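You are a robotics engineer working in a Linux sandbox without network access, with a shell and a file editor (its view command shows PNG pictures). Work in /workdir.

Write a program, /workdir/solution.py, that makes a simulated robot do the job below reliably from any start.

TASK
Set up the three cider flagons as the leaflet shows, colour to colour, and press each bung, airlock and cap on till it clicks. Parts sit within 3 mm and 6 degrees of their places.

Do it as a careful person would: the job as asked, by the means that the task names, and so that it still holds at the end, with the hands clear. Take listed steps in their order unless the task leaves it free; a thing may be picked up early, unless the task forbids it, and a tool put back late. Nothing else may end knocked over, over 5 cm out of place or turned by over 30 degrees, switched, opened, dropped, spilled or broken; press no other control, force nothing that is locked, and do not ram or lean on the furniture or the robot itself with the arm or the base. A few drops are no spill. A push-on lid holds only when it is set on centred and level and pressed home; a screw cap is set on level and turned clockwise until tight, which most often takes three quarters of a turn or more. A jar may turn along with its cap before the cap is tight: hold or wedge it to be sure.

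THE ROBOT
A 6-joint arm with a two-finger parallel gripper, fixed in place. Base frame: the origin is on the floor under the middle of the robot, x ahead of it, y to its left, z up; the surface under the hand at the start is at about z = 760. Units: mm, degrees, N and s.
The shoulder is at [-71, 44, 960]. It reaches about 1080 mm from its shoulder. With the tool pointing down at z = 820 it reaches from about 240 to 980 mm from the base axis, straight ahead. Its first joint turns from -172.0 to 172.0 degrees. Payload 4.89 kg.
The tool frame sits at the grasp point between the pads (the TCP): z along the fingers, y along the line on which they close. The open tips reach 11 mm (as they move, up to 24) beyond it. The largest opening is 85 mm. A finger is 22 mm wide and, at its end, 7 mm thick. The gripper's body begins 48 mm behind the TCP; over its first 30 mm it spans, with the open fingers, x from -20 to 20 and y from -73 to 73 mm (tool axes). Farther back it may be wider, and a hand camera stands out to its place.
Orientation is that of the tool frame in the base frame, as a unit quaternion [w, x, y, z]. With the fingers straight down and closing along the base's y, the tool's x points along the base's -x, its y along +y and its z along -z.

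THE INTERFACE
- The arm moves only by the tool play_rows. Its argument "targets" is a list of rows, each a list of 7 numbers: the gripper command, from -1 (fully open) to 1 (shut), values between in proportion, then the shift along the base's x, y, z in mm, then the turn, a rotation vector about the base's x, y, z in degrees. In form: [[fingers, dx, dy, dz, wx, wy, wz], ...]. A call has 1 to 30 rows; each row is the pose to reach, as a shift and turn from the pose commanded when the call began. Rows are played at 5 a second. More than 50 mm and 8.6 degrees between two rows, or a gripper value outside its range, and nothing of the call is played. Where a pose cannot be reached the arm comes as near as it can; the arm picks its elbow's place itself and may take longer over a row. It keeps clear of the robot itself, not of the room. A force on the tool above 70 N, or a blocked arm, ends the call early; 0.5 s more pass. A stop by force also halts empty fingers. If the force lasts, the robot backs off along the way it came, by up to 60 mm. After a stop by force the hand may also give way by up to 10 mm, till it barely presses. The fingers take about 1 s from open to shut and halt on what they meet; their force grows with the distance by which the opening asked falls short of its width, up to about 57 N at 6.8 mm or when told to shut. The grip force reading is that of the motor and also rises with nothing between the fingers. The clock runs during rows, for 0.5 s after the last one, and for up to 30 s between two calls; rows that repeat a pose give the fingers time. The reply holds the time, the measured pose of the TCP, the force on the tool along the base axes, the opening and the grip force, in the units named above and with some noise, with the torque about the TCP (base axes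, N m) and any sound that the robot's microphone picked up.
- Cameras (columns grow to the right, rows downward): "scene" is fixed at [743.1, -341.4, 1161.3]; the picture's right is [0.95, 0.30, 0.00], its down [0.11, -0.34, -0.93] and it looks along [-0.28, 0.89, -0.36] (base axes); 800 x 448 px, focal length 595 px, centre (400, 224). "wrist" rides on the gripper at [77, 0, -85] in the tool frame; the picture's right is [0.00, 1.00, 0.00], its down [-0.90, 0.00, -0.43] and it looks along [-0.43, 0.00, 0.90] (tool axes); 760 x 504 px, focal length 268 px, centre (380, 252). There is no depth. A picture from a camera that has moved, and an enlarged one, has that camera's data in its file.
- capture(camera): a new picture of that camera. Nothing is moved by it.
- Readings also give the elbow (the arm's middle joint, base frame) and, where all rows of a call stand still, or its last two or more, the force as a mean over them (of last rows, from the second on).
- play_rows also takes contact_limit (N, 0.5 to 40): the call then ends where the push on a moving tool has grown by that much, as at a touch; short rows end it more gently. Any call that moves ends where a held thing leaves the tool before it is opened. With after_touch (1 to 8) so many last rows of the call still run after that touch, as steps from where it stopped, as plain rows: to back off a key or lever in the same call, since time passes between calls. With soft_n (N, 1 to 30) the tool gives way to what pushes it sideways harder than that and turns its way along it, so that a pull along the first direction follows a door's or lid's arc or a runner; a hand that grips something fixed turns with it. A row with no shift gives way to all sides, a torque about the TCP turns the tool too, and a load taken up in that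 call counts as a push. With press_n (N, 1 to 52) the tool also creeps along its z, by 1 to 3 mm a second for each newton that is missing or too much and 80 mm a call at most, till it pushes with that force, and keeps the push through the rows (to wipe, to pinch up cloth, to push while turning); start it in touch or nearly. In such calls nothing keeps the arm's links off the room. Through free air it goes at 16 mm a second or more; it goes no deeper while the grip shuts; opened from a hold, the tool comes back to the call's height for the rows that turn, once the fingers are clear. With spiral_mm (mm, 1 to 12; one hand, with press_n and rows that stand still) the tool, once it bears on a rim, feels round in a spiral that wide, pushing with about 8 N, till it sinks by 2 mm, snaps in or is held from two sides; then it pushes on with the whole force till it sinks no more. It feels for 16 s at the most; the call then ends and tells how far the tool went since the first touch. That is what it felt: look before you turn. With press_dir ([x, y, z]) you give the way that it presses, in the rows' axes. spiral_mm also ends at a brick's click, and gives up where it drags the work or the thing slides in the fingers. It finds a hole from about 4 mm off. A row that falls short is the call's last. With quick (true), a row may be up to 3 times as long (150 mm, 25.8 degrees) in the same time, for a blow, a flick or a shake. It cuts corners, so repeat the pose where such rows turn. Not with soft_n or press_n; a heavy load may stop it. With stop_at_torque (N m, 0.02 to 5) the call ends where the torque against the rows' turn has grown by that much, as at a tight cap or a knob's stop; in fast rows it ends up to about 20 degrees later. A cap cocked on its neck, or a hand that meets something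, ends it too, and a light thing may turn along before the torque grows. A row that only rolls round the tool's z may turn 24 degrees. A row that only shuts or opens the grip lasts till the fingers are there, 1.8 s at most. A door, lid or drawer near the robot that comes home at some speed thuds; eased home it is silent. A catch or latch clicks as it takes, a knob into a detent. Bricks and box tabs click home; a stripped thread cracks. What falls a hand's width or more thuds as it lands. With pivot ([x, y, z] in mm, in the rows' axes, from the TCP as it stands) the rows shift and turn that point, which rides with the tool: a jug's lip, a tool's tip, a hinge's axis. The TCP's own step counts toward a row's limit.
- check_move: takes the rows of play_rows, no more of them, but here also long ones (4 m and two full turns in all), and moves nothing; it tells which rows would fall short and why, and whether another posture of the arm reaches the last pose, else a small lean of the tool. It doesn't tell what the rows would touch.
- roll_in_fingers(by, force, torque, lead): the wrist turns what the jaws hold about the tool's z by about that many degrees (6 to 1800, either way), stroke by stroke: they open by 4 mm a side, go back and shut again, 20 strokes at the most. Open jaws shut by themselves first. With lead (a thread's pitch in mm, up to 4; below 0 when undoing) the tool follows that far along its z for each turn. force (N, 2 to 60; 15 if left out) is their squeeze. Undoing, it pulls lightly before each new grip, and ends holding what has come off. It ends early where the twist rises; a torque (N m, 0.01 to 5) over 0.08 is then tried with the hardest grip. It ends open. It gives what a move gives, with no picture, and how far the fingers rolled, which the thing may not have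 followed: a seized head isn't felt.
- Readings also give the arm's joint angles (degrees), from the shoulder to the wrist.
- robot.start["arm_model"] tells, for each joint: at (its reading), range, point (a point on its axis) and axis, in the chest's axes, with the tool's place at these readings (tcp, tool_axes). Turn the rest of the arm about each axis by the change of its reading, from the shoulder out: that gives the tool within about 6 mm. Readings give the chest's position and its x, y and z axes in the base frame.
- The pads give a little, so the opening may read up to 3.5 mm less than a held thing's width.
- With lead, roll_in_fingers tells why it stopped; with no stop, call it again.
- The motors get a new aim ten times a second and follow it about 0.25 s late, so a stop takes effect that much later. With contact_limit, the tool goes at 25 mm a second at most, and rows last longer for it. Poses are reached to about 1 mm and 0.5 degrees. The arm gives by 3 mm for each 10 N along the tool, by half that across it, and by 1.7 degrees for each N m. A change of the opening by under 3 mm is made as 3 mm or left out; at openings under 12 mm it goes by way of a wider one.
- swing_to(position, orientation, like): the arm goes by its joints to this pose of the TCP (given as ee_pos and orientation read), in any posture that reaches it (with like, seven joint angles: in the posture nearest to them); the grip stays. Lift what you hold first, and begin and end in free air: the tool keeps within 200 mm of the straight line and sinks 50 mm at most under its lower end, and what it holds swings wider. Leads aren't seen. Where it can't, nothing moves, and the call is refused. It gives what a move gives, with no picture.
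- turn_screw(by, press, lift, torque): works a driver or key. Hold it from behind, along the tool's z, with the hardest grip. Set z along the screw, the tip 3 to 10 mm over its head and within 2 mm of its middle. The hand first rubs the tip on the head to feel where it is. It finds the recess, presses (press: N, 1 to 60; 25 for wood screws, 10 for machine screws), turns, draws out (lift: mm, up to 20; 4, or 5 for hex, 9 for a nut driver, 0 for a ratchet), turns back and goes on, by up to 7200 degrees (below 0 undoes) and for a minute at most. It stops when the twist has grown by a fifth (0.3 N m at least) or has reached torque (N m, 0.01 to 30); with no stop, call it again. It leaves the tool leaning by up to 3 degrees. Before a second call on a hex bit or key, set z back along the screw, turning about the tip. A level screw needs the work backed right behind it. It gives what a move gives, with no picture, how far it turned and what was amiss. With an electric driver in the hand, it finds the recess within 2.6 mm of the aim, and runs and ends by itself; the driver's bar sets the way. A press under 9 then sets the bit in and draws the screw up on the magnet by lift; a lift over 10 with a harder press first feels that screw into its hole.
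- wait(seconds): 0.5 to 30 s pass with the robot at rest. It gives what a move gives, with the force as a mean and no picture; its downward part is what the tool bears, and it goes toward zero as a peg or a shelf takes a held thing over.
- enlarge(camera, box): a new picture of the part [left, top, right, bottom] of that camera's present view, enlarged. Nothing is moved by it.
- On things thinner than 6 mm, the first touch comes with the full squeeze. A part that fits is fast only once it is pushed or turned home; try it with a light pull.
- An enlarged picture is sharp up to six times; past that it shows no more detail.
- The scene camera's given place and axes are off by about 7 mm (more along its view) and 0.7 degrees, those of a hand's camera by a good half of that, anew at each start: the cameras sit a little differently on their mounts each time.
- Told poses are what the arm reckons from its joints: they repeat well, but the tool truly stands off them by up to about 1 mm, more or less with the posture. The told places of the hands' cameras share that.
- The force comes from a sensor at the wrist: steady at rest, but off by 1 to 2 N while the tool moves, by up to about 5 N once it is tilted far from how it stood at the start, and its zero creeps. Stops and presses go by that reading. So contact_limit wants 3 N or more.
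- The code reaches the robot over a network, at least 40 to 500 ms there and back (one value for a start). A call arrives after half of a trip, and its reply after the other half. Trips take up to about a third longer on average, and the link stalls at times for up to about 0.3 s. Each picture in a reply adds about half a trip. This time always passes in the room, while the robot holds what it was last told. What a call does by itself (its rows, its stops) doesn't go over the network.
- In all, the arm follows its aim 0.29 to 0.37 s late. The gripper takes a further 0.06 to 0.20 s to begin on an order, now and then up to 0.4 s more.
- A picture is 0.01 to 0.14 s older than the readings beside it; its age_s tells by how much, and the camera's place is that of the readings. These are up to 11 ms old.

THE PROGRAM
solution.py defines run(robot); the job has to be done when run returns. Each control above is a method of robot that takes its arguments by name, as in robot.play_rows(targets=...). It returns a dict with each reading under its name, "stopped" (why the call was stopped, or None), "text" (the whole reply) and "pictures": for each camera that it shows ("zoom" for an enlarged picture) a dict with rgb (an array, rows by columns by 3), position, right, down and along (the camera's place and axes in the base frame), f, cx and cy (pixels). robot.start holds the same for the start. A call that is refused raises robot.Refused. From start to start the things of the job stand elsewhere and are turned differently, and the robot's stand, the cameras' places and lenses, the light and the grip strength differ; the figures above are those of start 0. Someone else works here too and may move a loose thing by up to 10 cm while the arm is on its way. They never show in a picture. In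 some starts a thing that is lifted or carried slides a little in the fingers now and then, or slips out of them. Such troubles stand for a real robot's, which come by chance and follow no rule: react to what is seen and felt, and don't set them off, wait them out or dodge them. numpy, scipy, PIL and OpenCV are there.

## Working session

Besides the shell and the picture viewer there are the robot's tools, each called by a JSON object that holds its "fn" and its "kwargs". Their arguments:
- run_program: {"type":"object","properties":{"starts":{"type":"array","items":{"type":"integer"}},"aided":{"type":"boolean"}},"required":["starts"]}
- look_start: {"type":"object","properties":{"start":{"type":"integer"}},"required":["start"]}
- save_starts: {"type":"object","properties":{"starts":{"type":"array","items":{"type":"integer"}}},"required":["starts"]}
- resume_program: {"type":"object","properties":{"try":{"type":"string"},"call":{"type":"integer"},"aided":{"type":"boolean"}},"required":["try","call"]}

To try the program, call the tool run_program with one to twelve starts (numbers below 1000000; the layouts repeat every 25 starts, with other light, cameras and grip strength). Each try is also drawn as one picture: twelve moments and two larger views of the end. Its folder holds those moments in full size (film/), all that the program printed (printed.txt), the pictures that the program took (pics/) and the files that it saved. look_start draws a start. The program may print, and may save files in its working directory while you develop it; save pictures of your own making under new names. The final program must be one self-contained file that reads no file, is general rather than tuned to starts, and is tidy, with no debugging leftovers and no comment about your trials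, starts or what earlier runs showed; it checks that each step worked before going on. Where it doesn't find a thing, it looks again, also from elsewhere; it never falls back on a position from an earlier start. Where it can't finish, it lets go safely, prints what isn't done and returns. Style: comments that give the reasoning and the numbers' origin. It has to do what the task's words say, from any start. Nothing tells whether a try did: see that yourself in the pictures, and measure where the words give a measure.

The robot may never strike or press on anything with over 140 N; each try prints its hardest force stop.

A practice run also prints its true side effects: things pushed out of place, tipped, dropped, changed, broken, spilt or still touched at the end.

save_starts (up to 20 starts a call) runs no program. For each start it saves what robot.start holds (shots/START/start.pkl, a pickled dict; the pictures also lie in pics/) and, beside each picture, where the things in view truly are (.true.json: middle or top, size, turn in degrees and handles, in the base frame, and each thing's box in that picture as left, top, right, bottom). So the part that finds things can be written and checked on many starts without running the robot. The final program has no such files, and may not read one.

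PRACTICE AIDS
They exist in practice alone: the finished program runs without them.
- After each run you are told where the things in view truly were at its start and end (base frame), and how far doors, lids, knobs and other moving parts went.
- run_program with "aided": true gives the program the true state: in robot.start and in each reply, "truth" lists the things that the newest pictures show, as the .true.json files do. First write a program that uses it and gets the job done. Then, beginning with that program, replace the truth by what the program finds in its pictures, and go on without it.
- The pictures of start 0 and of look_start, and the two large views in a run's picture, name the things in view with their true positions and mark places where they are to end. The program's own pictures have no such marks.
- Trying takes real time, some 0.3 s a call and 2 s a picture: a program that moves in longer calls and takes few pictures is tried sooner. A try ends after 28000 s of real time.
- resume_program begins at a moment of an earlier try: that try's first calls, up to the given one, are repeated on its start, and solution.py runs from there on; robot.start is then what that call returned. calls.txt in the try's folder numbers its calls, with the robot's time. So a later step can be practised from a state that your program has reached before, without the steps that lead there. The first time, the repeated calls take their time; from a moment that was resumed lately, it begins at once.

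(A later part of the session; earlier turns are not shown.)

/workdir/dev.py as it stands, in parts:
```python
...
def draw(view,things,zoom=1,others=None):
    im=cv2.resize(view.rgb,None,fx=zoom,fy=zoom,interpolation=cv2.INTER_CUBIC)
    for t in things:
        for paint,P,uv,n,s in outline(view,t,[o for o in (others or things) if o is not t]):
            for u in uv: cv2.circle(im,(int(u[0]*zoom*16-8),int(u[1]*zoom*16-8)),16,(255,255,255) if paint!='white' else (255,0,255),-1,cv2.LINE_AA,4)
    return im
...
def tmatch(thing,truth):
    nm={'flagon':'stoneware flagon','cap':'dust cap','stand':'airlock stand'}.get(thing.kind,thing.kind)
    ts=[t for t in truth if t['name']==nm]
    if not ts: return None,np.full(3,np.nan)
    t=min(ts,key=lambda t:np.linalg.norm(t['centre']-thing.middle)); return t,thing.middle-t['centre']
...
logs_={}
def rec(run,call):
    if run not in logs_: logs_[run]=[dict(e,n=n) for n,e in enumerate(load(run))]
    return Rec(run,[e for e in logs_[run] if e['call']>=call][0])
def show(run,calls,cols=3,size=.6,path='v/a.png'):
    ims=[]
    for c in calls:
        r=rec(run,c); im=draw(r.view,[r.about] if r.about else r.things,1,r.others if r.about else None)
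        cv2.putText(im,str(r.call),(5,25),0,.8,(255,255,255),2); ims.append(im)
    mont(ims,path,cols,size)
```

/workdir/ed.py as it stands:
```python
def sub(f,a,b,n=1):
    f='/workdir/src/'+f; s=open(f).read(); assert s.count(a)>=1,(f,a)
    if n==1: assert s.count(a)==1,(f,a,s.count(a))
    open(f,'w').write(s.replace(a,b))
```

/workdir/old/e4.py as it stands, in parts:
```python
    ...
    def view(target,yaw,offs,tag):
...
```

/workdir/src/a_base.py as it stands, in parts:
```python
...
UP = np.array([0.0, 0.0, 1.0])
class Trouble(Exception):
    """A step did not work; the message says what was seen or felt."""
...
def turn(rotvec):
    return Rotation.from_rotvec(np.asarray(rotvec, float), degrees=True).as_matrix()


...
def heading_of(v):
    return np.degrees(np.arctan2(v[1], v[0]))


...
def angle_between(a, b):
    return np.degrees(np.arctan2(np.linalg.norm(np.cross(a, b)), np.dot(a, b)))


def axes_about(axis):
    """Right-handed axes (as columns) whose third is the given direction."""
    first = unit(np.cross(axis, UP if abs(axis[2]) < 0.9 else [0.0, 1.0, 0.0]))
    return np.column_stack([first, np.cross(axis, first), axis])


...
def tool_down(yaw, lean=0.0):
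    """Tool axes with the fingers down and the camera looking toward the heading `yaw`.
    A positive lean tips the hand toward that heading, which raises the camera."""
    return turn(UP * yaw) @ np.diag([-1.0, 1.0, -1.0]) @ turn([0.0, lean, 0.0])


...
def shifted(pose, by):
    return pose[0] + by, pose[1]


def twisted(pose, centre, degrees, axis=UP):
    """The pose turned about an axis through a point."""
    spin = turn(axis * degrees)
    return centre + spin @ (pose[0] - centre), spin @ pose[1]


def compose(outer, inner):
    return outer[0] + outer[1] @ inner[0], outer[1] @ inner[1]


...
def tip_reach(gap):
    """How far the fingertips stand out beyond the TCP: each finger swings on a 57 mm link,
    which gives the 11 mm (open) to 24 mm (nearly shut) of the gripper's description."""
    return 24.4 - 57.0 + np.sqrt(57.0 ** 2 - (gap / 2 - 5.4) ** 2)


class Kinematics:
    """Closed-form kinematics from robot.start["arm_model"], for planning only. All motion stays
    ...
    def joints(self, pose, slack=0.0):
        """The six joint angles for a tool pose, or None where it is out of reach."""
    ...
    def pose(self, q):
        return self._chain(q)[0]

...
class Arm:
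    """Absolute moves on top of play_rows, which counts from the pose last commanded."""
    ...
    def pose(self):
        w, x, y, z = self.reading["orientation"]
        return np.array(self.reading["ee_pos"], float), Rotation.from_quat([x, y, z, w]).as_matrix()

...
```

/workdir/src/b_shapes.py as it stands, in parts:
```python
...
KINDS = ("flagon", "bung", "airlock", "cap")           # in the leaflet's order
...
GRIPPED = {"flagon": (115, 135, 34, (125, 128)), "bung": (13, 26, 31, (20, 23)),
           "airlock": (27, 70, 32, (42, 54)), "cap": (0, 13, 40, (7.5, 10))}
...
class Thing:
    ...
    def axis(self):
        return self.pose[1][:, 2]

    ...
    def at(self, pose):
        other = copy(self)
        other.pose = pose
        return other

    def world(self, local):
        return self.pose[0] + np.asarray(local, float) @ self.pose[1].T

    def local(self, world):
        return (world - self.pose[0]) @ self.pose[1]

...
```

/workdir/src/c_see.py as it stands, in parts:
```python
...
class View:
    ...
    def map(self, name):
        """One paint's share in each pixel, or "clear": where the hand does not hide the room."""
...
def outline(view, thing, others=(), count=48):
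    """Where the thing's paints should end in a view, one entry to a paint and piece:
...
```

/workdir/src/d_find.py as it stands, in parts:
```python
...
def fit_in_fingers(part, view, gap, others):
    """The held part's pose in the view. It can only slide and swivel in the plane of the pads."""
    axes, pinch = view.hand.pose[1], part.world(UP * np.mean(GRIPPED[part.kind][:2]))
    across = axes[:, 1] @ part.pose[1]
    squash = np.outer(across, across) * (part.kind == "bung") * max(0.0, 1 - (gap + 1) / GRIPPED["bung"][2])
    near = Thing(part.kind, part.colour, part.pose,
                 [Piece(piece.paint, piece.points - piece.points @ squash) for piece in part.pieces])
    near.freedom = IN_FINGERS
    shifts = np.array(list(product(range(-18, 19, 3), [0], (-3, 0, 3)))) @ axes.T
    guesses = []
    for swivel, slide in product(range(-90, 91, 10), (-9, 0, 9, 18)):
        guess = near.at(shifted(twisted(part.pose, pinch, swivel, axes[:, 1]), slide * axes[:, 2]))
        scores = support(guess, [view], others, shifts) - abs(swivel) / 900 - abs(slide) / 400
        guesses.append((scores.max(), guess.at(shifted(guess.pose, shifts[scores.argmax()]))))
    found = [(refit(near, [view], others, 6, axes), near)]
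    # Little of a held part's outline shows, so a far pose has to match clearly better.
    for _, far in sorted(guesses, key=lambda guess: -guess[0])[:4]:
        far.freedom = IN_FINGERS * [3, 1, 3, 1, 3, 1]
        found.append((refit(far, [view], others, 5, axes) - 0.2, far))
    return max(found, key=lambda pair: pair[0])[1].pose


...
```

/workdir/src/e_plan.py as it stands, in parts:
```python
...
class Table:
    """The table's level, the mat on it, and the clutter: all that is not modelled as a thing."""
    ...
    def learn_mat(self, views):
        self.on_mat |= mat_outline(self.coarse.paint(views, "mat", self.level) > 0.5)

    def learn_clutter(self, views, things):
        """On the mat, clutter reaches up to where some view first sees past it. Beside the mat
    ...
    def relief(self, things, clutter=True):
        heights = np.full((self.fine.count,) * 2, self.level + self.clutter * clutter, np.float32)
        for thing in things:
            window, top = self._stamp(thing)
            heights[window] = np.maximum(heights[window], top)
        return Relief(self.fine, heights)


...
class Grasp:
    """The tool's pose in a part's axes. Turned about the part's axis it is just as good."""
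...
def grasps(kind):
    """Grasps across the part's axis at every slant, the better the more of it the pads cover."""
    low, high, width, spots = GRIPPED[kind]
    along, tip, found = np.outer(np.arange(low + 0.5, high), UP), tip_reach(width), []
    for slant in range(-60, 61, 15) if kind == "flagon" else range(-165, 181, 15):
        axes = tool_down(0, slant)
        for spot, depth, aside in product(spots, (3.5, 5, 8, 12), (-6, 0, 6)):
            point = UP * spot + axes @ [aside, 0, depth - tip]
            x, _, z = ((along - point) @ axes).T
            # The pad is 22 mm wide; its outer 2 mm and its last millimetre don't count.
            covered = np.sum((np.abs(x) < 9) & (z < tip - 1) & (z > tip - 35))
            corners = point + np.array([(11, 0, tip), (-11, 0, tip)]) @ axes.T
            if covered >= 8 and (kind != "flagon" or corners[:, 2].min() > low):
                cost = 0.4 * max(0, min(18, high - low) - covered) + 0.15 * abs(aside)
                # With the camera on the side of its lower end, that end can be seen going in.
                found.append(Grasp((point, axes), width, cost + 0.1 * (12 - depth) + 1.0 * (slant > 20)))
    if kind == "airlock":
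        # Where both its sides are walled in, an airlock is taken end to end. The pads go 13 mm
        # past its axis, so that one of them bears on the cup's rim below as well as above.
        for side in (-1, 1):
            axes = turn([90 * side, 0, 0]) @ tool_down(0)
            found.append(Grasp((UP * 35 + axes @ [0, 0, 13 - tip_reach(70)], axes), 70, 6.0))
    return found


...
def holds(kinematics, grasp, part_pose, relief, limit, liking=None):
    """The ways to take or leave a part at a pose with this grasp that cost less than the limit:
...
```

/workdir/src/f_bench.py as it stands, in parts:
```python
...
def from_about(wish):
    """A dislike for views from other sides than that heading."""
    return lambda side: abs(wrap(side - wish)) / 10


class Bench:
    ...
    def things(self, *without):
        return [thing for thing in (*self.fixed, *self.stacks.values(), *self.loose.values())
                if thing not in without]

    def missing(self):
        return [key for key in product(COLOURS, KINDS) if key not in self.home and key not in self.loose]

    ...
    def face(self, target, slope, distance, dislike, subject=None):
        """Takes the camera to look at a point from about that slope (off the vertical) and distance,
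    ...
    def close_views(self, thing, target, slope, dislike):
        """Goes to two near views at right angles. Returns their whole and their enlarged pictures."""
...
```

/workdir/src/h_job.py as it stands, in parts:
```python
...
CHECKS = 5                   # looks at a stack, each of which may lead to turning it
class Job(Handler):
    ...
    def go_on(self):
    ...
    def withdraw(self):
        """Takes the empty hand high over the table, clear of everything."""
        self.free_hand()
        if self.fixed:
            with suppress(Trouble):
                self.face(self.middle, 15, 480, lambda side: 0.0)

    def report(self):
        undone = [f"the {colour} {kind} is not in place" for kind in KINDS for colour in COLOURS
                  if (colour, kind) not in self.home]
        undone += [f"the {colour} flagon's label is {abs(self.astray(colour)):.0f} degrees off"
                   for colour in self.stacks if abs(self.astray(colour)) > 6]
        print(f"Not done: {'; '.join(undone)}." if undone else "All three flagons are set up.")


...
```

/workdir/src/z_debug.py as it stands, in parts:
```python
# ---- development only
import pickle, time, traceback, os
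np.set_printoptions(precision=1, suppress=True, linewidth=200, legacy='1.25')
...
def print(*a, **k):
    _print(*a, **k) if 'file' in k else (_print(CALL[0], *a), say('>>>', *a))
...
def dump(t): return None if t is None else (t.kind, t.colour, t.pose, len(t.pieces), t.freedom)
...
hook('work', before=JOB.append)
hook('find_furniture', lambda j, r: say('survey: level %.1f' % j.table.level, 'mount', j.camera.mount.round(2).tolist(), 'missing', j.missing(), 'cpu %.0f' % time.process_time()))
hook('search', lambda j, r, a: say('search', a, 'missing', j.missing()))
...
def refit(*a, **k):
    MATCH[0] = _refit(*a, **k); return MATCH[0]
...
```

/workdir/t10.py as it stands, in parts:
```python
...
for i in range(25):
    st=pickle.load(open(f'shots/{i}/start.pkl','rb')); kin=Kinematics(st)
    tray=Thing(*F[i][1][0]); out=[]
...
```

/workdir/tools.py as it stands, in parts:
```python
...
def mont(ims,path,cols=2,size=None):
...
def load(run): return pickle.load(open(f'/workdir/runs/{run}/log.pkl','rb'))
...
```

```bash
cd /workdir && cat t11.py; python - <<'E'
from dev import *
ims=[]
for c in (576,579,581):
    r=rec('026_start1',c); ims.append(draw(r.view,[r.about],1,r.others))
mont(ims,'v/a.png',3,.7)
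E
```

```text
from dev import *
import dev
rng=np.random.default_rng(0)
M=[]
_r=dev.refit
def rf(*a,**k):
    m=_r(*a,**k); M.append(m); return m
dev.refit=rf
for run in ('015_start0','015_start6','015_start16','015_start3'):
    rec(run,0)
    for e in logs_[run]:
        if e['held'] and e['zoom'] and e['about'][0]==e['held'][0]:
            r=rec(run,e['call']); h=r.view.hand.pose; M.clear()
            pri=r.held.at(compose(h,r.held.pose))
            p0=pri.at(fit_in_fingers(pri,r.view,e['gap'],r.things)); m0=np.array(M); M.clear()
            sw,dx,dz=rng.uniform(-50,50),rng.uniform(-8,8),rng.uniform(-15,3)
            if p0.kind=='flagon': sw/=4
            q=p0.at(shifted(twisted(p0.pose,p0.world(UP*np.mean(GRIPPED[p0.kind][:2])),sw,h[1][:,1]),h[1]@[dx,0,dz]))
            p=q.at(fit_in_fingers(q,r.view,e['gap'],r.things))
            bad=np.linalg.norm(p.middle-p0.middle)>3 or angle_between(p.axis,p0.axis)>8
            if bad or p0.kind=='bung' or m0[0]<m0[1:].max()-.08:
              print(run[9:],e['call'],p.kind,'m %.2f/%.2f'%(m0[0],m0[1:].max()),'err',tmatch(p0,r.truth)[1].round(1),'| %.0f %.0f %.0f'%(sw,dx,dz),'->',((p.middle-p0.middle)@h[1]).round(0),'%.0f'%angle_between(p.axis,p0.axis),'m %.2f/%.2f'%(M[0],max(M[1:])),'BAD'*int(bad))
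```

View /workdir/v/a.png

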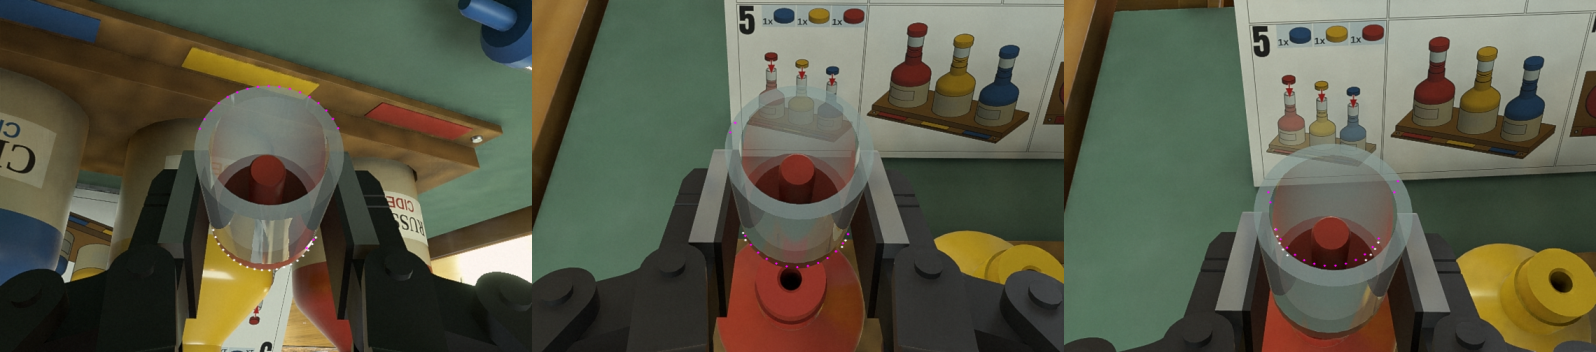

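```bash
cd /workdir && cat > t12.py <<'E'
from dev import *
import dev,sys
rng=np.random.default_rng(0)
M=[]
_r=dev.refit
def rf(t,views,others,*a,**k):
    m=_r(t,views,others,*a,**k); M.append((m,sum(len(e[1]) for e in outline(views[0],t,others)),t.at(t.pose))); return m
dev.refit=rf
out=[]
for run in sys.argv[1:]:
    rec(run,0)
    for e in logs_[run]:
        if e['held'] and e['zoom'] and e['about'][0]==e['held'][0] and e['about'][0]!='flagon':
            r=rec(run,e['call']); h=r.view.hand.pose; M.clear()
            pri=r.held.at(compose(h,r.held.pose))
            fit_in_fingers(pri,r.view,e['gap'],r.things)
            a=[(m,n,np.linalg.norm(tmatch(t,r.truth)[1])) for m,n,t in M]; p0=M[0][2]; M.clear()
            sw,dx,dz=rng.uniform(-50,50),rng.uniform(-8,8),rng.uniform(-15,3)
            q=pri.at(shifted(twisted(p0.pose,p0.world(UP*np.mean(GRIPPED[p0.kind][:2])),sw,h[1][:,1]),h[1]@[dx,0,dz]))
            fit_in_fingers(q,r.view,e['gap'],r.things)
            b=[(m,n,np.linalg.norm(tmatch(t,r.truth)[1])) for m,n,t in M]
            out.append((run,e['call'],pri.kind,a,b))
pickle.dump(out,open('t12_%s.pkl'%sys.argv[1],'wb'))
E
python t12.py 026_start1 026_start2 015_start16 & python t12.py 026_start8 026_start13 015_start6 015_start0; wait
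python - <<'E'
import pickle,glob
o=sum((pickle.load(open(f,'rb')) for f in glob.glob('/workdir/t12_*.pkl')),[])
f=lambda x:'%.2f/%d/%.0f'%x
print(len(o))
for run,c,k,a,b in o:
    wrong=[x for x in a[1:] if x[2]>4]
    if a[0][0]<.7 or a[0][2]>4 or (wrong and max(wrong)[0]>a[0][0]): print('UNMOVED',run,c,k,f(a[0]),'|',*map(f,a[1:]))
for run,c,k,a,b in o:
    if b[0][2]>4 and a[0][2]<4 and (b[0][0]>.5 or max(b[1:])[0]<.75 or max(b[1:])[2]>4): print('MOVED',run,c,k,f(b[0]),'|',*map(f,b[1:]))
print(sum(b[0][2]>4 for *_,b in o))
E
```

```text
173
UNMOVED 026_start13 582 cap 0.59/37/1 | 0.45/48/15 0.37/45/11 0.42/47/17 0.60/36/1
UNMOVED 015_start6 71 airlock 0.29/53/14 | 0.96/96/2 0.96/96/2 0.96/96/2 0.96/96/2
UNMOVED 015_start6 74 airlock 0.31/64/14 | 0.80/97/2 0.80/97/2 0.80/97/2 0.80/97/2
UNMOVED 015_start6 810 cap 0.67/32/1 | 0.67/32/1 0.67/32/1 0.47/43/22 0.65/30/3
UNMOVED 015_start6 857 cap 0.69/31/2 | 0.40/41/19 0.71/31/1 0.37/47/22 0.64/32/1
UNMOVED 015_start0 292 bung 0.90/37/1 | 0.90/37/1 0.90/37/1 0.90/37/2 0.90/38/7
UNMOVED 015_start0 628 cap 0.66/31/1 | 0.71/31/1 0.70/33/3 0.69/31/3 0.57/34/5
UNMOVED 026_start1 68 airlock 0.69/83/1 | 0.68/82/2 0.69/82/2 0.68/83/2 0.69/82/2
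UNMOVED 026_start1 576 airlock 0.78/37/1 | 0.70/41/6 0.78/38/1 0.83/20/10 0.83/20/8
UNMOVED 026_start1 579 airlock 0.17/19/1 | 0.40/40/19 0.39/34/19 0.32/42/22 0.37/34/7
UNMOVED 026_start1 581 airlock 0.14/31/19 | 0.29/30/20 0.22/31/30 0.12/38/25 0.09/41/32
UNMOVED 026_start2 198 bung 0.86/24/2 | 0.89/33/4 0.89/34/4 0.89/33/4 0.89/34/5
UNMOVED 026_start2 201 bung 0.86/24/2 | 0.86/33/5 0.86/33/4 0.89/34/5 0.68/36/3
UNMOVED 026_start2 423 bung 0.86/25/2 | 0.90/35/4 0.87/35/3 0.89/33/5 0.84/35/8
UNMOVED 026_start2 427 bung 0.76/13/2 | 0.80/25/8 0.83/25/14 0.85/22/12 0.83/25/13
UNMOVED 026_start2 580 airlock 0.33/87/2 | 0.14/58/18 0.13/48/23 0.16/54/21 0.28/57/41
UNMOVED 015_start16 352 bung 0.87/26/1 | 0.90/36/3 0.90/35/3 0.89/34/4 0.89/33/4
UNMOVED 015_start16 355 bung 0.71/13/1 | 0.85/22/10 0.79/25/13 0.86/24/7 0.67/29/21
UNMOVED 015_start16 560 airlock 0.52/54/1 | 0.50/54/1 0.51/51/8 0.51/59/12 0.50/54/1
UNMOVED 015_start16 563 airlock 0.44/41/1 | 0.46/43/3 0.31/22/27 0.42/48/11 0.32/55/25
MOVED 026_start8 87 airlock 0.02/95/14 | 0.68/56/1 0.69/56/1 0.70/56/1 0.70/57/2
MOVED 026_start8 109 airlock 0.72/57/5 | 0.67/65/9 0.86/60/0 0.84/59/0 0.66/72/15
MOVED 026_start8 254 bung 0.85/23/5 | 0.89/33/7 0.82/24/4 0.89/32/1 0.86/24/6
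MOVED 026_start8 333 bung 0.85/23/5 | 0.89/33/1 0.86/31/7 0.89/33/1 0.89/33/7
MOVED 026_start8 422 bung 0.37/47/10 | 0.88/35/2 0.87/35/2 0.90/38/11 0.87/34/2
MOVED 026_start8 557 airlock 0.57/70/6 | 0.76/87/2 0.75/84/1 0.71/73/10 0.77/84/1
MOVED 026_start8 648 cap 0.68/18/14 | 0.86/26/1 0.76/25/2 0.85/24/2 0.86/25/2
MOVED 026_start13 44 airlock 0.59/40/5 | 0.88/55/2 0.90/55/1 0.84/54/7 0.85/58/9
MOVED 026_start13 332 bung 0.52/42/20 | 0.86/32/0 0.86/33/1 0.89/34/1 0.89/35/0
MOVED 026_start13 538 cap 0.70/19/14 | 0.84/21/3 0.85/23/1 0.79/24/1 0.81/23/2
MOVED 026_start13 630 cap 0.68/21/5 | 0.83/26/3 0.85/23/1 0.82/24/1 0.82/24/1
MOVED 015_start6 756 cap 0.70/29/13 | 0.89/32/2 0.89/32/2 0.76/30/10 0.89/31/4
MOVED 015_start6 806 cap 0.86/31/4 | 0.86/31/3 0.89/31/1 0.89/31/2 0.89/31/2
MOVED 015_start0 205 bung 0.54/37/5 | 0.89/33/2 0.87/33/2 0.89/33/2 0.89/32/3
MOVED 015_start0 270 bung 0.69/25/7 | 0.86/34/0 0.89/34/0 0.89/33/1 0.89/31/7
MOVED 015_start0 300 bung 0.53/28/10 | 0.91/39/2 0.90/38/7 0.90/38/2 0.90/40/2
MOVED 015_start0 316 bung 0.87/26/5 | 0.87/27/4 0.88/37/7 0.90/37/2 0.90/37/2
MOVED 015_start0 398 bung 0.52/40/10 | 0.86/32/1 0.89/32/1 0.53/41/13 0.89/33/1
MOVED 015_start0 440 airlock 0.77/67/13 | 0.93/70/1 0.73/66/17 0.93/70/1 0.93/69/1
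MOVED 015_start0 489 airlock 0.59/63/9 | 0.91/72/1 0.79/66/17 0.92/71/1 0.92/73/0
MOVED 026_start1 68 airlock 0.28/74/15 | 0.70/82/2 0.69/81/1 0.69/80/2 0.70/82/2
MOVED 026_start1 192 bung 0.87/27/6 | 0.90/35/1 0.78/36/7 0.90/36/1 0.82/28/3
MOVED 026_start1 276 bung 0.83/26/4 | 0.90/36/1 0.81/33/7 0.89/34/7 0.83/26/4
MOVED 026_start1 371 bung 0.69/31/6 | 0.87/35/3 0.88/36/2 0.86/33/2 0.89/33/2
MOVED 026_start1 386 bung 0.81/28/6 | 0.85/37/6 0.83/37/6 0.78/28/5 0.84/27/5
MOVED 026_start1 576 airlock 0.25/28/10 | 0.80/21/9 0.75/40/3 0.45/34/8 0.79/21/9
MOVED 026_start1 579 airlock 0.00/15/16 | 0.37/34/6 0.45/30/14 0.60/26/15 0.51/33/3
MOVED 026_start1 622 airlock 0.56/64/5 | 0.86/70/2 0.86/70/1 0.88/70/2 0.89/69/2
MOVED 026_start1 669 airlock 0.73/67/6 | 0.88/72/1 0.89/71/2 0.88/72/1 0.88/71/2
MOVED 026_start2 198 bung 0.43/43/10 | 0.89/34/5 0.89/33/4 0.89/33/5 0.89/33/4
MOVED 026_start2 201 bung 0.00/37/22 | 0.70/36/3 0.86/33/4 0.87/34/5 0.63/37/8
MOVED 026_start2 342 bung 0.58/30/10 | 0.53/44/21 0.89/34/3 0.89/34/4 0.55/40/16
MOVED 026_start2 423 bung 0.50/38/12 | 0.89/33/5 0.86/34/4 0.90/34/4 0.76/33/5
MOVED 026_start2 427 bung 0.76/13/7 | 0.85/23/10 0.50/25/23 0.83/25/8 0.82/18/28
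MOVED 026_start2 505 airlock 0.83/69/5 | 0.93/71/2 0.93/70/3 0.92/70/3 0.93/70/2
MOVED 026_start2 580 airlock 0.28/81/15 | 0.33/39/29 0.35/36/33 0.30/42/25 0.12/30/20
MOVED 015_start16 241 bung 0.52/48/13 | 0.89/42/5 0.68/46/4 0.70/46/1 0.89/42/3
MOVED 015_start16 244 bung 0.52/44/15 | 0.76/46/6 0.78/45/5 0.87/42/6 0.77/44/3
MOVED 015_start16 355 bung 0.73/11/12 | 0.82/18/23 0.81/23/6 0.85/22/14 0.83/20/26
MOVED 015_start16 563 airlock 0.26/34/9 | 0.44/12/30 0.09/29/24 0.13/27/25 0.38/17/32
MOVED 015_start16 711 cap 0.52/21/8 | 0.85/25/1 0.85/23/3 0.77/26/5 0.73/26/5
118
```

```bash
cd /workdir && python - <<'E'
from ed import sub
sub('d_find.py','''    found = [(refit(near, [view], others, 6, axes), near)]
    # Little of a held part's outline shows, so a far pose has to match clearly better.
''','''    # Little of a held part's outline shows, and hardly any before things of its own colours. So it
    # stays as it was unless half of that matches, and a far pose has to match clearly better.
    found = [(0.48, part), (refit(near, [view], others, 6, axes), near)]
''')
E
grep -n "def fit_in_fingers" -A24 src/d_find.py | tail -12
cat > t13.py <<'E'
from dev import *
run='026_start2'
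r=rec(run,59)
st=pickle.load(open('shots/2/start.pkl','rb')); kin=Kinematics(st)
print(kin.base,kin.upper,kin.fore,kin.hand,kin.wrist)
tray=r.things[0]; table=Table(tray)
part=[t for t in r.things if t.key==('yellow','airlock')][0]
rel=table.relief([t for t in r.things if t is not part],clutter=False)
print(tray.local(part.middle),part.axis@tray.pose[1],[tray.local(t.pose[0]) for t in r.things if t.kind=='leaflet'],np.hypot(*(part.middle-kin.base)[:2]),tray.local(kin.base))
best=[]
for g in grasps('airlock'):
    h=holds(kin,g,(part.pose[0],axes_about(part.axis)),rel,60)
    for s,(c,t,o) in h.items(): best.append((round(c+g.cost,1),round(g.slant),s,round(angle_between(t[1][:,2],-UP)),o,g.width))
print(sorted(best)[:10])
show(run,[54,58],2,.9)
E
python t13.py
```

```text
253-        guesses.append((scores.max(), guess.at(shifted(guess.pose, shifts[scores.argmax()]))))
254-    # Little of a held part's outline shows, and hardly any before things of its own colours. So it
255-    # stays as it was unless half of that matches, and a far pose has to match clearly better.
256-    found = [(0.48, part), (refit(near, [view], others, 6, axes), near)]
257-    for _, far in sorted(guesses, key=lambda guess: -guess[0])[:4]:
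258-        far.freedom = IN_FINGERS * [3, 1, 3, 1, 3, 1]
259-        found.append((refit(far, [view], others, 5, axes) - 0.2, far))
260-    return max(found, key=lambda pair: pair[0])[1].pose
261-
262-
263-def read_label(flagon, views, others):
264-    """Turns the flagon's first axis to its label, a paler patch 84 degrees wide from 32 to 61 mm
[ 60.3  -0.2 960.2] 424.9843413173909 392.01424513710833 241.9920900000001 99.96729
[-19.68 119.27  15.73] [ 0.97 -0.24  0.  ] [array([ 49.38, 156.5 ,   0.  ])] 989.7428385814147 [-122.   -865.17  218.61]
[]
```

View /workdir/v/a.png

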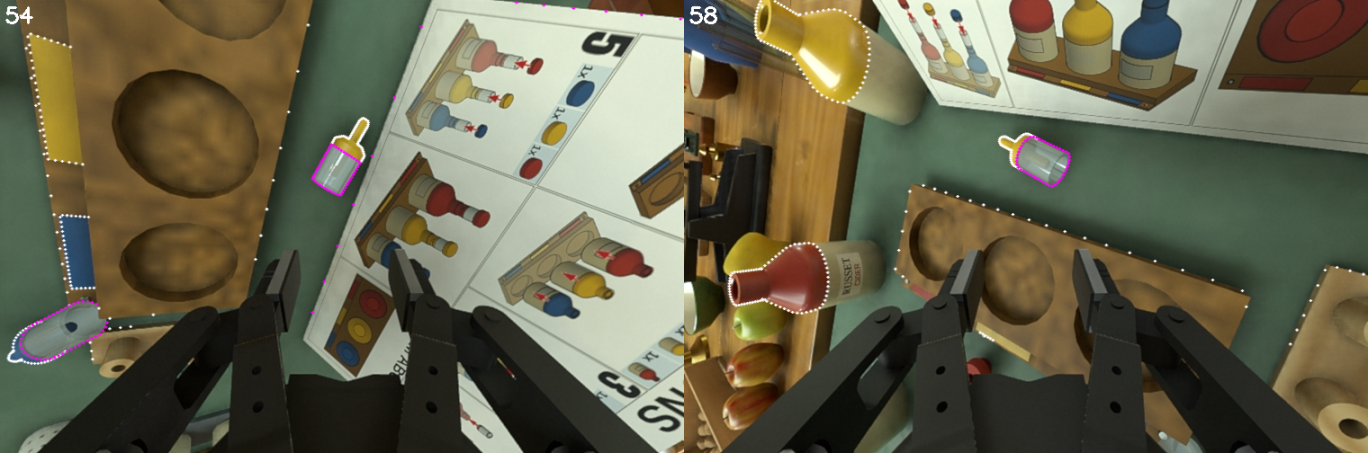

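```bash
cd /workdir && python - <<'E'
from ed import sub
sub('e_plan.py','''        # Where both its sides are walled in, an airlock is taken end to end. The pads go 13 mm
        # past its axis, so that one of them bears on the cup's rim below as well as above.
        for side in (-1, 1):
            axes = turn([90 * side, 0, 0]) @ tool_down(0)
            found.append(Grasp((UP * 35 + axes @ [0, 0, 13 - tip_reach(70)], axes), 70, 6.0))
''','''        # Where its sides can't be got at, an airlock is taken end to end. Pads that go 13 mm past its
        # axis bear well on the cup's rim below as well as above; with 7 mm their corners just do.
        for side, (depth, cost) in product((-1, 1), ((13, 6.0), (10, 7.0), (7, 9.0))):
            axes = turn([90 * side, 0, 0]) @ tool_down(0)
            found.append(Grasp((UP * 35 + axes @ [0, 0, depth - tip_reach(70)], axes), 70, cost))
''')
E
python t13.py; ls *.py; sed -n 1,60p t8.py 2>/dev/null
```

```text
[ 60.3  -0.2 960.2] 424.9843413173909 392.01424513710833 241.9920900000001 99.96729
[-19.68 119.27  15.73] [ 0.97 -0.24  0.  ] [array([ 49.38, 156.5 ,   0.  ])] 989.7428385814147 [-122.   -865.17  218.61]
[(np.float64(10.7), 90, 210, 30, 85, 70), (np.float64(15.9), 90, 210, 30, 85, 70)]
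dev.py
dims.py
ed.py
mont.py
solution.py
t.py
t10.py
t11.py
t12.py
t13.py
t2.py
t3.py
t4.py
t5.py
t6.py
t7.py
t8.py
t9.py
tools.py
from dev import *
ims=[]
for run,calls in (('015_start3',(162,165,176,180,188,233)),('015_start0',(193,196,205,252,255,265))):
    for c in calls:
        r=rec(run,c); 
        while not r.e['zoom']: r=rec(run,r.call+1)
        uv=r.view.project(r.about.middle)[0]; s=r.view.f/r.view.project(r.about.middle)[1]; h=int(26*s)
        im=cv2.getRectSubPix(r.view.rgb,(2*h,2*h),tuple(map(float,uv))); im=cv2.resize(im,(300,300),interpolation=cv2.INTER_CUBIC)
        t=tmatch(r.about,r.truth)[0]
        cv2.putText(im,'%d %s'%(r.call,t and t['yaw']),(5,20),0,.6,(255,255,255),1); ims.append(im)
mont(ims,'v/a.png',4)
```

```bash
cd /workdir && cat > dry.py <<'E'
from dev import *
import dev,sys
class R:
    def __init__(s,st): s.start=st
class FakeArm(Arm):
    pose=property(lambda s:s.__dict__.get('aim') or Arm.pose.fget(s)); gap=property(lambda s:s.opening+3); grips=True; force=np.zeros(3)
    def follow(s,poses,**k):
        for p in poses:
            if s.kinematics.joints(p,slack=8) is None: print('   UNREACHABLE',p[0],[f.name for f in __import__('traceback').extract_stack()][-5:-1])
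            s.aim=p
dev.Arm=FakeArm
class Dry(Job):
    def look(s,about=None): return None
    def inspect(s,key):
        p=s.loose[key]; s.close_views(p,p.middle,30,lambda side:0.)
        if p.kind=='flagon': s.face(p.world(45*UP),50,260,from_about(heading_of(p.pose[1][:,0])),p)
        return p
    def inspect_stack(s,c):
        st=s.stacks[c]; s.close_views(st,st.world(UP*(2*st.local_middle[2]-25)),55,from_about(s.front+45))
        if (c,'airlock') not in s.home and (c,'bung') in s.home and s.checks[c]==CHECKS-1: st.pose=twisted(st.pose,st.pose[0],-30)
        return st
    def look_at_held(s): pass
    def search(s,a): raise Trouble('search')
    def take(s,part,t):
        s.log.append('%s%s:%.0f'%(part.colour[0],part.kind[0],t.cost)); return Job.take(s,part,t)
    def close_on(s,part,tool,w,o): s.arm.follow([tool]); s.arm.opening=w-3
    def sink(s,h,push): a=s.arm.aim; s.arm.aim=(np.array([*a[0][:2],h]),a[1]); return 0.
    def push(s,part,*a): s.arm.clicks[part.colour]=KINDS.index(part.kind)
    def twist(s,c,d):
        Job.twist(s,c,d); k=s.arm.busy_with; s.arm.clicks[k]=max(s.arm.clicks[k],int(d==-3 and np.random.rand()<.3))
    def hand_at(s,*a):
        t=Job.hand_at(s,*a); l=angle_between(t[1][:,2],-UP)
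        if l>1: s.log.append('L%.0f'%l)
        return t
dev.refit=lambda *a,**k:1.; dev.support=lambda *a,**k:[1.]; dev.fit=lambda *a,**k:None
for i in map(int,sys.argv[1:]):
    t0=time.time()
    vs,truth,things=found(i); st=pickle.load(open(f'shots/{i}/start.pkl','rb'))
    j=Dry(R(st)); j.log=[]
    j.fixed=[t for t in things if t.kind not in KINDS]; j.loose={t.key:t for t in things if t.kind in KINDS}
    j.table=Table(j.fixed[0]); j.table.learn_mat(vs); j.table.learn_clutter(vs,things)
    p,a=j.arm.aim; j.arm.aim=(np.array([*p[:2],1120.]),a)
    print('==',i,j.missing(),flush=True); j.go_on(); j.withdraw(); j.report(); print('  ',*j.log,'cpu %.0f'%(time.time()-t0),flush=True)
E
(python dry.py 0 1 2 3 4 5 6 7 8 9 10 11 12 > dry_a.txt 2>&1 & python dry.py 13 14 15 16 17 18 19 20 21 22 23 24 > dry_b.txt 2>&1; wait); cat dry_a.txt dry_b.txt | cut -c1-200 | uniq -c | head -150
```

```text
      1 == 0 []
      1 All three flagons are set up.
      1    ya:4 ba:8 rf:0 yf:0 bf:0 rb:2 yb:2 bb:2 ra:5 ya:4 ba:5 rc:5 yc:5 bc:5 cpu 31
      1 == 1 []
      1 All three flagons are set up.
      1    ya:3 ba:9 rf:0 yf:4 bf:0 rb:7 yb:2 bb:2 ra:6 ya:4 ba:4 rc:5 yc:5 bc:5 cpu 27
      1 == 2 []
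      1 All three flagons are set up.
      1    ra:3 ya:9 rf:0 yf:7 bf:1 rb:2 yb:2 bb:4 L15 L15 L15 ra:5 L15 ya:5 L15 ba:8 L15 rc:7 L15 yc:7 L15 bc:7 L15 cpu 31
      1 == 3 []
      1 All three flagons are set up.
      1    rf:0 yf:3 bf:0 rb:2 yb:2 bb:6 ra:5 ya:4 ba:7 rc:5 yc:5 bc:5 cpu 25
      1 == 4 []
      1 All three flagons are set up.
      1    bc:2 rf:0 yf:1 bf:0 rb:2 yb:2 bb:2 ra:5 ya:6 ba:8 rc:5 yc:5 bc:5 cpu 28
      1 == 5 []
      1 All three flagons are set up.
      1    ra:3 ba:2 rf:0 yf:1 bf:0 rb:2 yb:2 bb:2 ra:4 ya:5 ba:5 rc:5 yc:5 bc:5 cpu 28
      1 == 6 []
      1 All three flagons are set up.
      1    ya:3 ba:3 rf:0 yf:4 bf:0 rb:2 yb:2 bb:2 ra:7 ya:4 ba:4 rc:5 yc:5 bc:5 cpu 29
      1 == 7 []
      1 All three flagons are set up.
      1    ya:0 ba:1 rf:0 yf:4 bf:0 rb:2 yb:2 bb:2 ra:5 ya:5 ba:4 rc:8 yc:5 bc:8 cpu 29
      1 == 8 [('yellow', 'flagon')]
     10 Trying again: search
      1 Not done: the yellow flagon is not in place; the yellow bung is not in place; the yellow airlock is not in place; the yellow cap is not in place.
      1    ya:2 ba:9 rf:1 bf:0 rb:2 bb:2 ra:4 L15 ba:4 L15 rc:7 L15 bc:7 L15 cpu 22
      1 == 9 []
      1 All three flagons are set up.
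      1    ra:9 ya:3 rf:0 yf:3 bf:0 rb:10 yb:2 bb:2 ra:4 ya:5 ba:9 rc:5 yc:5 bc:5 cpu 30
      1 == 10 []
      1 All three flagons are set up.
      1    rc:4 ya:1 ba:1 rf:0 yf:1 bf:0 rb:2 yb:7 bb:2 ra:5 ya:5 ba:5 rc:5 yc:5 bc:5 cpu 30
      1 == 11 [('yellow', 'airlock')]
     10 Trying again: search
      1 Not done: the yellow airlock is not in place; the yellow cap is not in place.
      1    rf:0 yf:1 bf:0 rb:2 yb:2 bb:2 ra:9 ba:6 rc:5 bc:5 cpu 25
      1 == 12 []
      1 All three flagons are set up.
      1    ya:10 ba:1 rf:0 yf:1 bf:0 rb:2 yb:2 bb:2 ra:5 ya:4 ba:5 rc:5 yc:5 bc:5 cpu 28
      1 == 13 []
      1 All three flagons are set up.
      1    ra:4 ba:6 rf:0 yf:1 bf:0 rb:2 yb:2 bb:2 ra:4 L15 ya:5 L15 ba:5 L15 rc:7 L15 yc:9 L15 bc:7 L15 cpu 28
      1 == 14 []
      1 All three flagons are set up.
      1    ra:2 rc:6 rb:2 yc:5 rf:0 yf:0 bf:0 rb:2 yb:5 bb:4 ra:6 ya:7 ba:7 rc:5 yc:5 bc:5 cpu 108
      1 == 15 []
      1 All three flagons are set up.
      1    ra:3 rf:0 yf:4 bf:0 rb:2 yb:5 bb:7 ra:4 ya:9 ba:5 rc:5 yc:5 bc:5 cpu 29
      1 == 16 []
      1 All three flagons are set up.
      1    rc:5 ya:3 rf:0 yf:0 bf:4 rb:7 yb:2 bb:7 ra:7 ya:5 ba:7 rc:5 yc:7 bc:7 cpu 55
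      1 == 17 []
      1 All three flagons are set up.
      1    ra:2 rc:13 ya:7 yc:4 rf:0 yf:0 bf:2 rb:5 yb:2 bb:2 ra:8 ya:5 ba:8 rc:8 yc:5 bc:5 cpu 63
      1 == 18 []
      1 All three flagons are set up.
      1    rc:2 ya:0 rf:0 yf:1 bf:0 rb:2 yb:2 bb:2 ra:11 ya:5 ba:6 rc:5 yc:5 bc:5 cpu 29
      1 == 19 []
      1 All three flagons are set up.
      1    ra:10 ba:2 rf:0 yf:3 bf:0 rb:2 yb:2 bb:2 ra:4 ya:9 ba:5 rc:5 yc:5 bc:5 cpu 31
      1 == 20 []
      1 All three flagons are set up.
      1    ra:3 rc:6 rf:0 yf:4 bf:0 rb:2 yb:2 bb:2 ra:4 L15 ya:6 L15 ba:6 L15 rc:7 L15 yc:7 L15 bc:7 L15 cpu 28
      1 == 21 []
      1 All three flagons are set up.
      1    ya:2 rf:0 yf:4 bf:0 rb:2 yb:4 bb:5 ra:5 ya:4 ba:9 rc:5 yc:5 bc:5 cpu 25
      1 == 22 []
      1 All three flagons are set up.
      1    ya:2 rf:0 yf:2 bf:0 rb:5 yb:2 bb:2 ra:7 ya:4 ba:6 rc:5 yc:5 bc:5 cpu 23
      1 == 23 [('yellow', 'airlock')]
     10 Trying again: search
      1 Not done: the yellow airlock is not in place; the yellow cap is not in place.
      1    ba:2 rf:0 yf:1 bf:0 rb:2 yb:2 bb:2 ra:10 ba:5 rc:5 bc:5 cpu 21
      1 == 24 []
      1 All three flagons are set up.
      1    ra:18 ya:3 rf:0 yf:1 bf:0 rb:6 yb:2 bb:2 ra:4 ya:4 ba:5 rc:5 yc:5 bc:5 cpu 26
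```

```bash
cd /workdir && ls && wc -l src/* && cat build.sh
```

```text
__pycache__
build.sh
dev.py
dims.py
dry.py
dry_a.txt
dry_b.txt
ed.py
found.pkl
mont.py
mount0.npy
old
pics
runs
shots
solution.py
src
start0
t.py
t10.py
t11.py
t12.py
t12_026_start1.pkl
t12_026_start8.pkl
t13.py
t2.py
t3.py
t4.py
t5.py
t6.py
t7.py
t8.py
t9.py
tools.py
v
   264 src/a_base.py
   166 src/b_shapes.py
   266 src/c_see.py
   289 src/d_find.py
   305 src/e_plan.py
   287 src/f_bench.py
   221 src/g_hand.py
   299 src/h_job.py
    82 src/z_debug.py
  2179 total
#!/bin/bash
cd /workdir; cat src/[a-h]_*.py > solution.py; [ "$1" = dev ] && cat src/z_debug.py >> solution.py; python -m py_compile solution.py; wc -l solution.py
```

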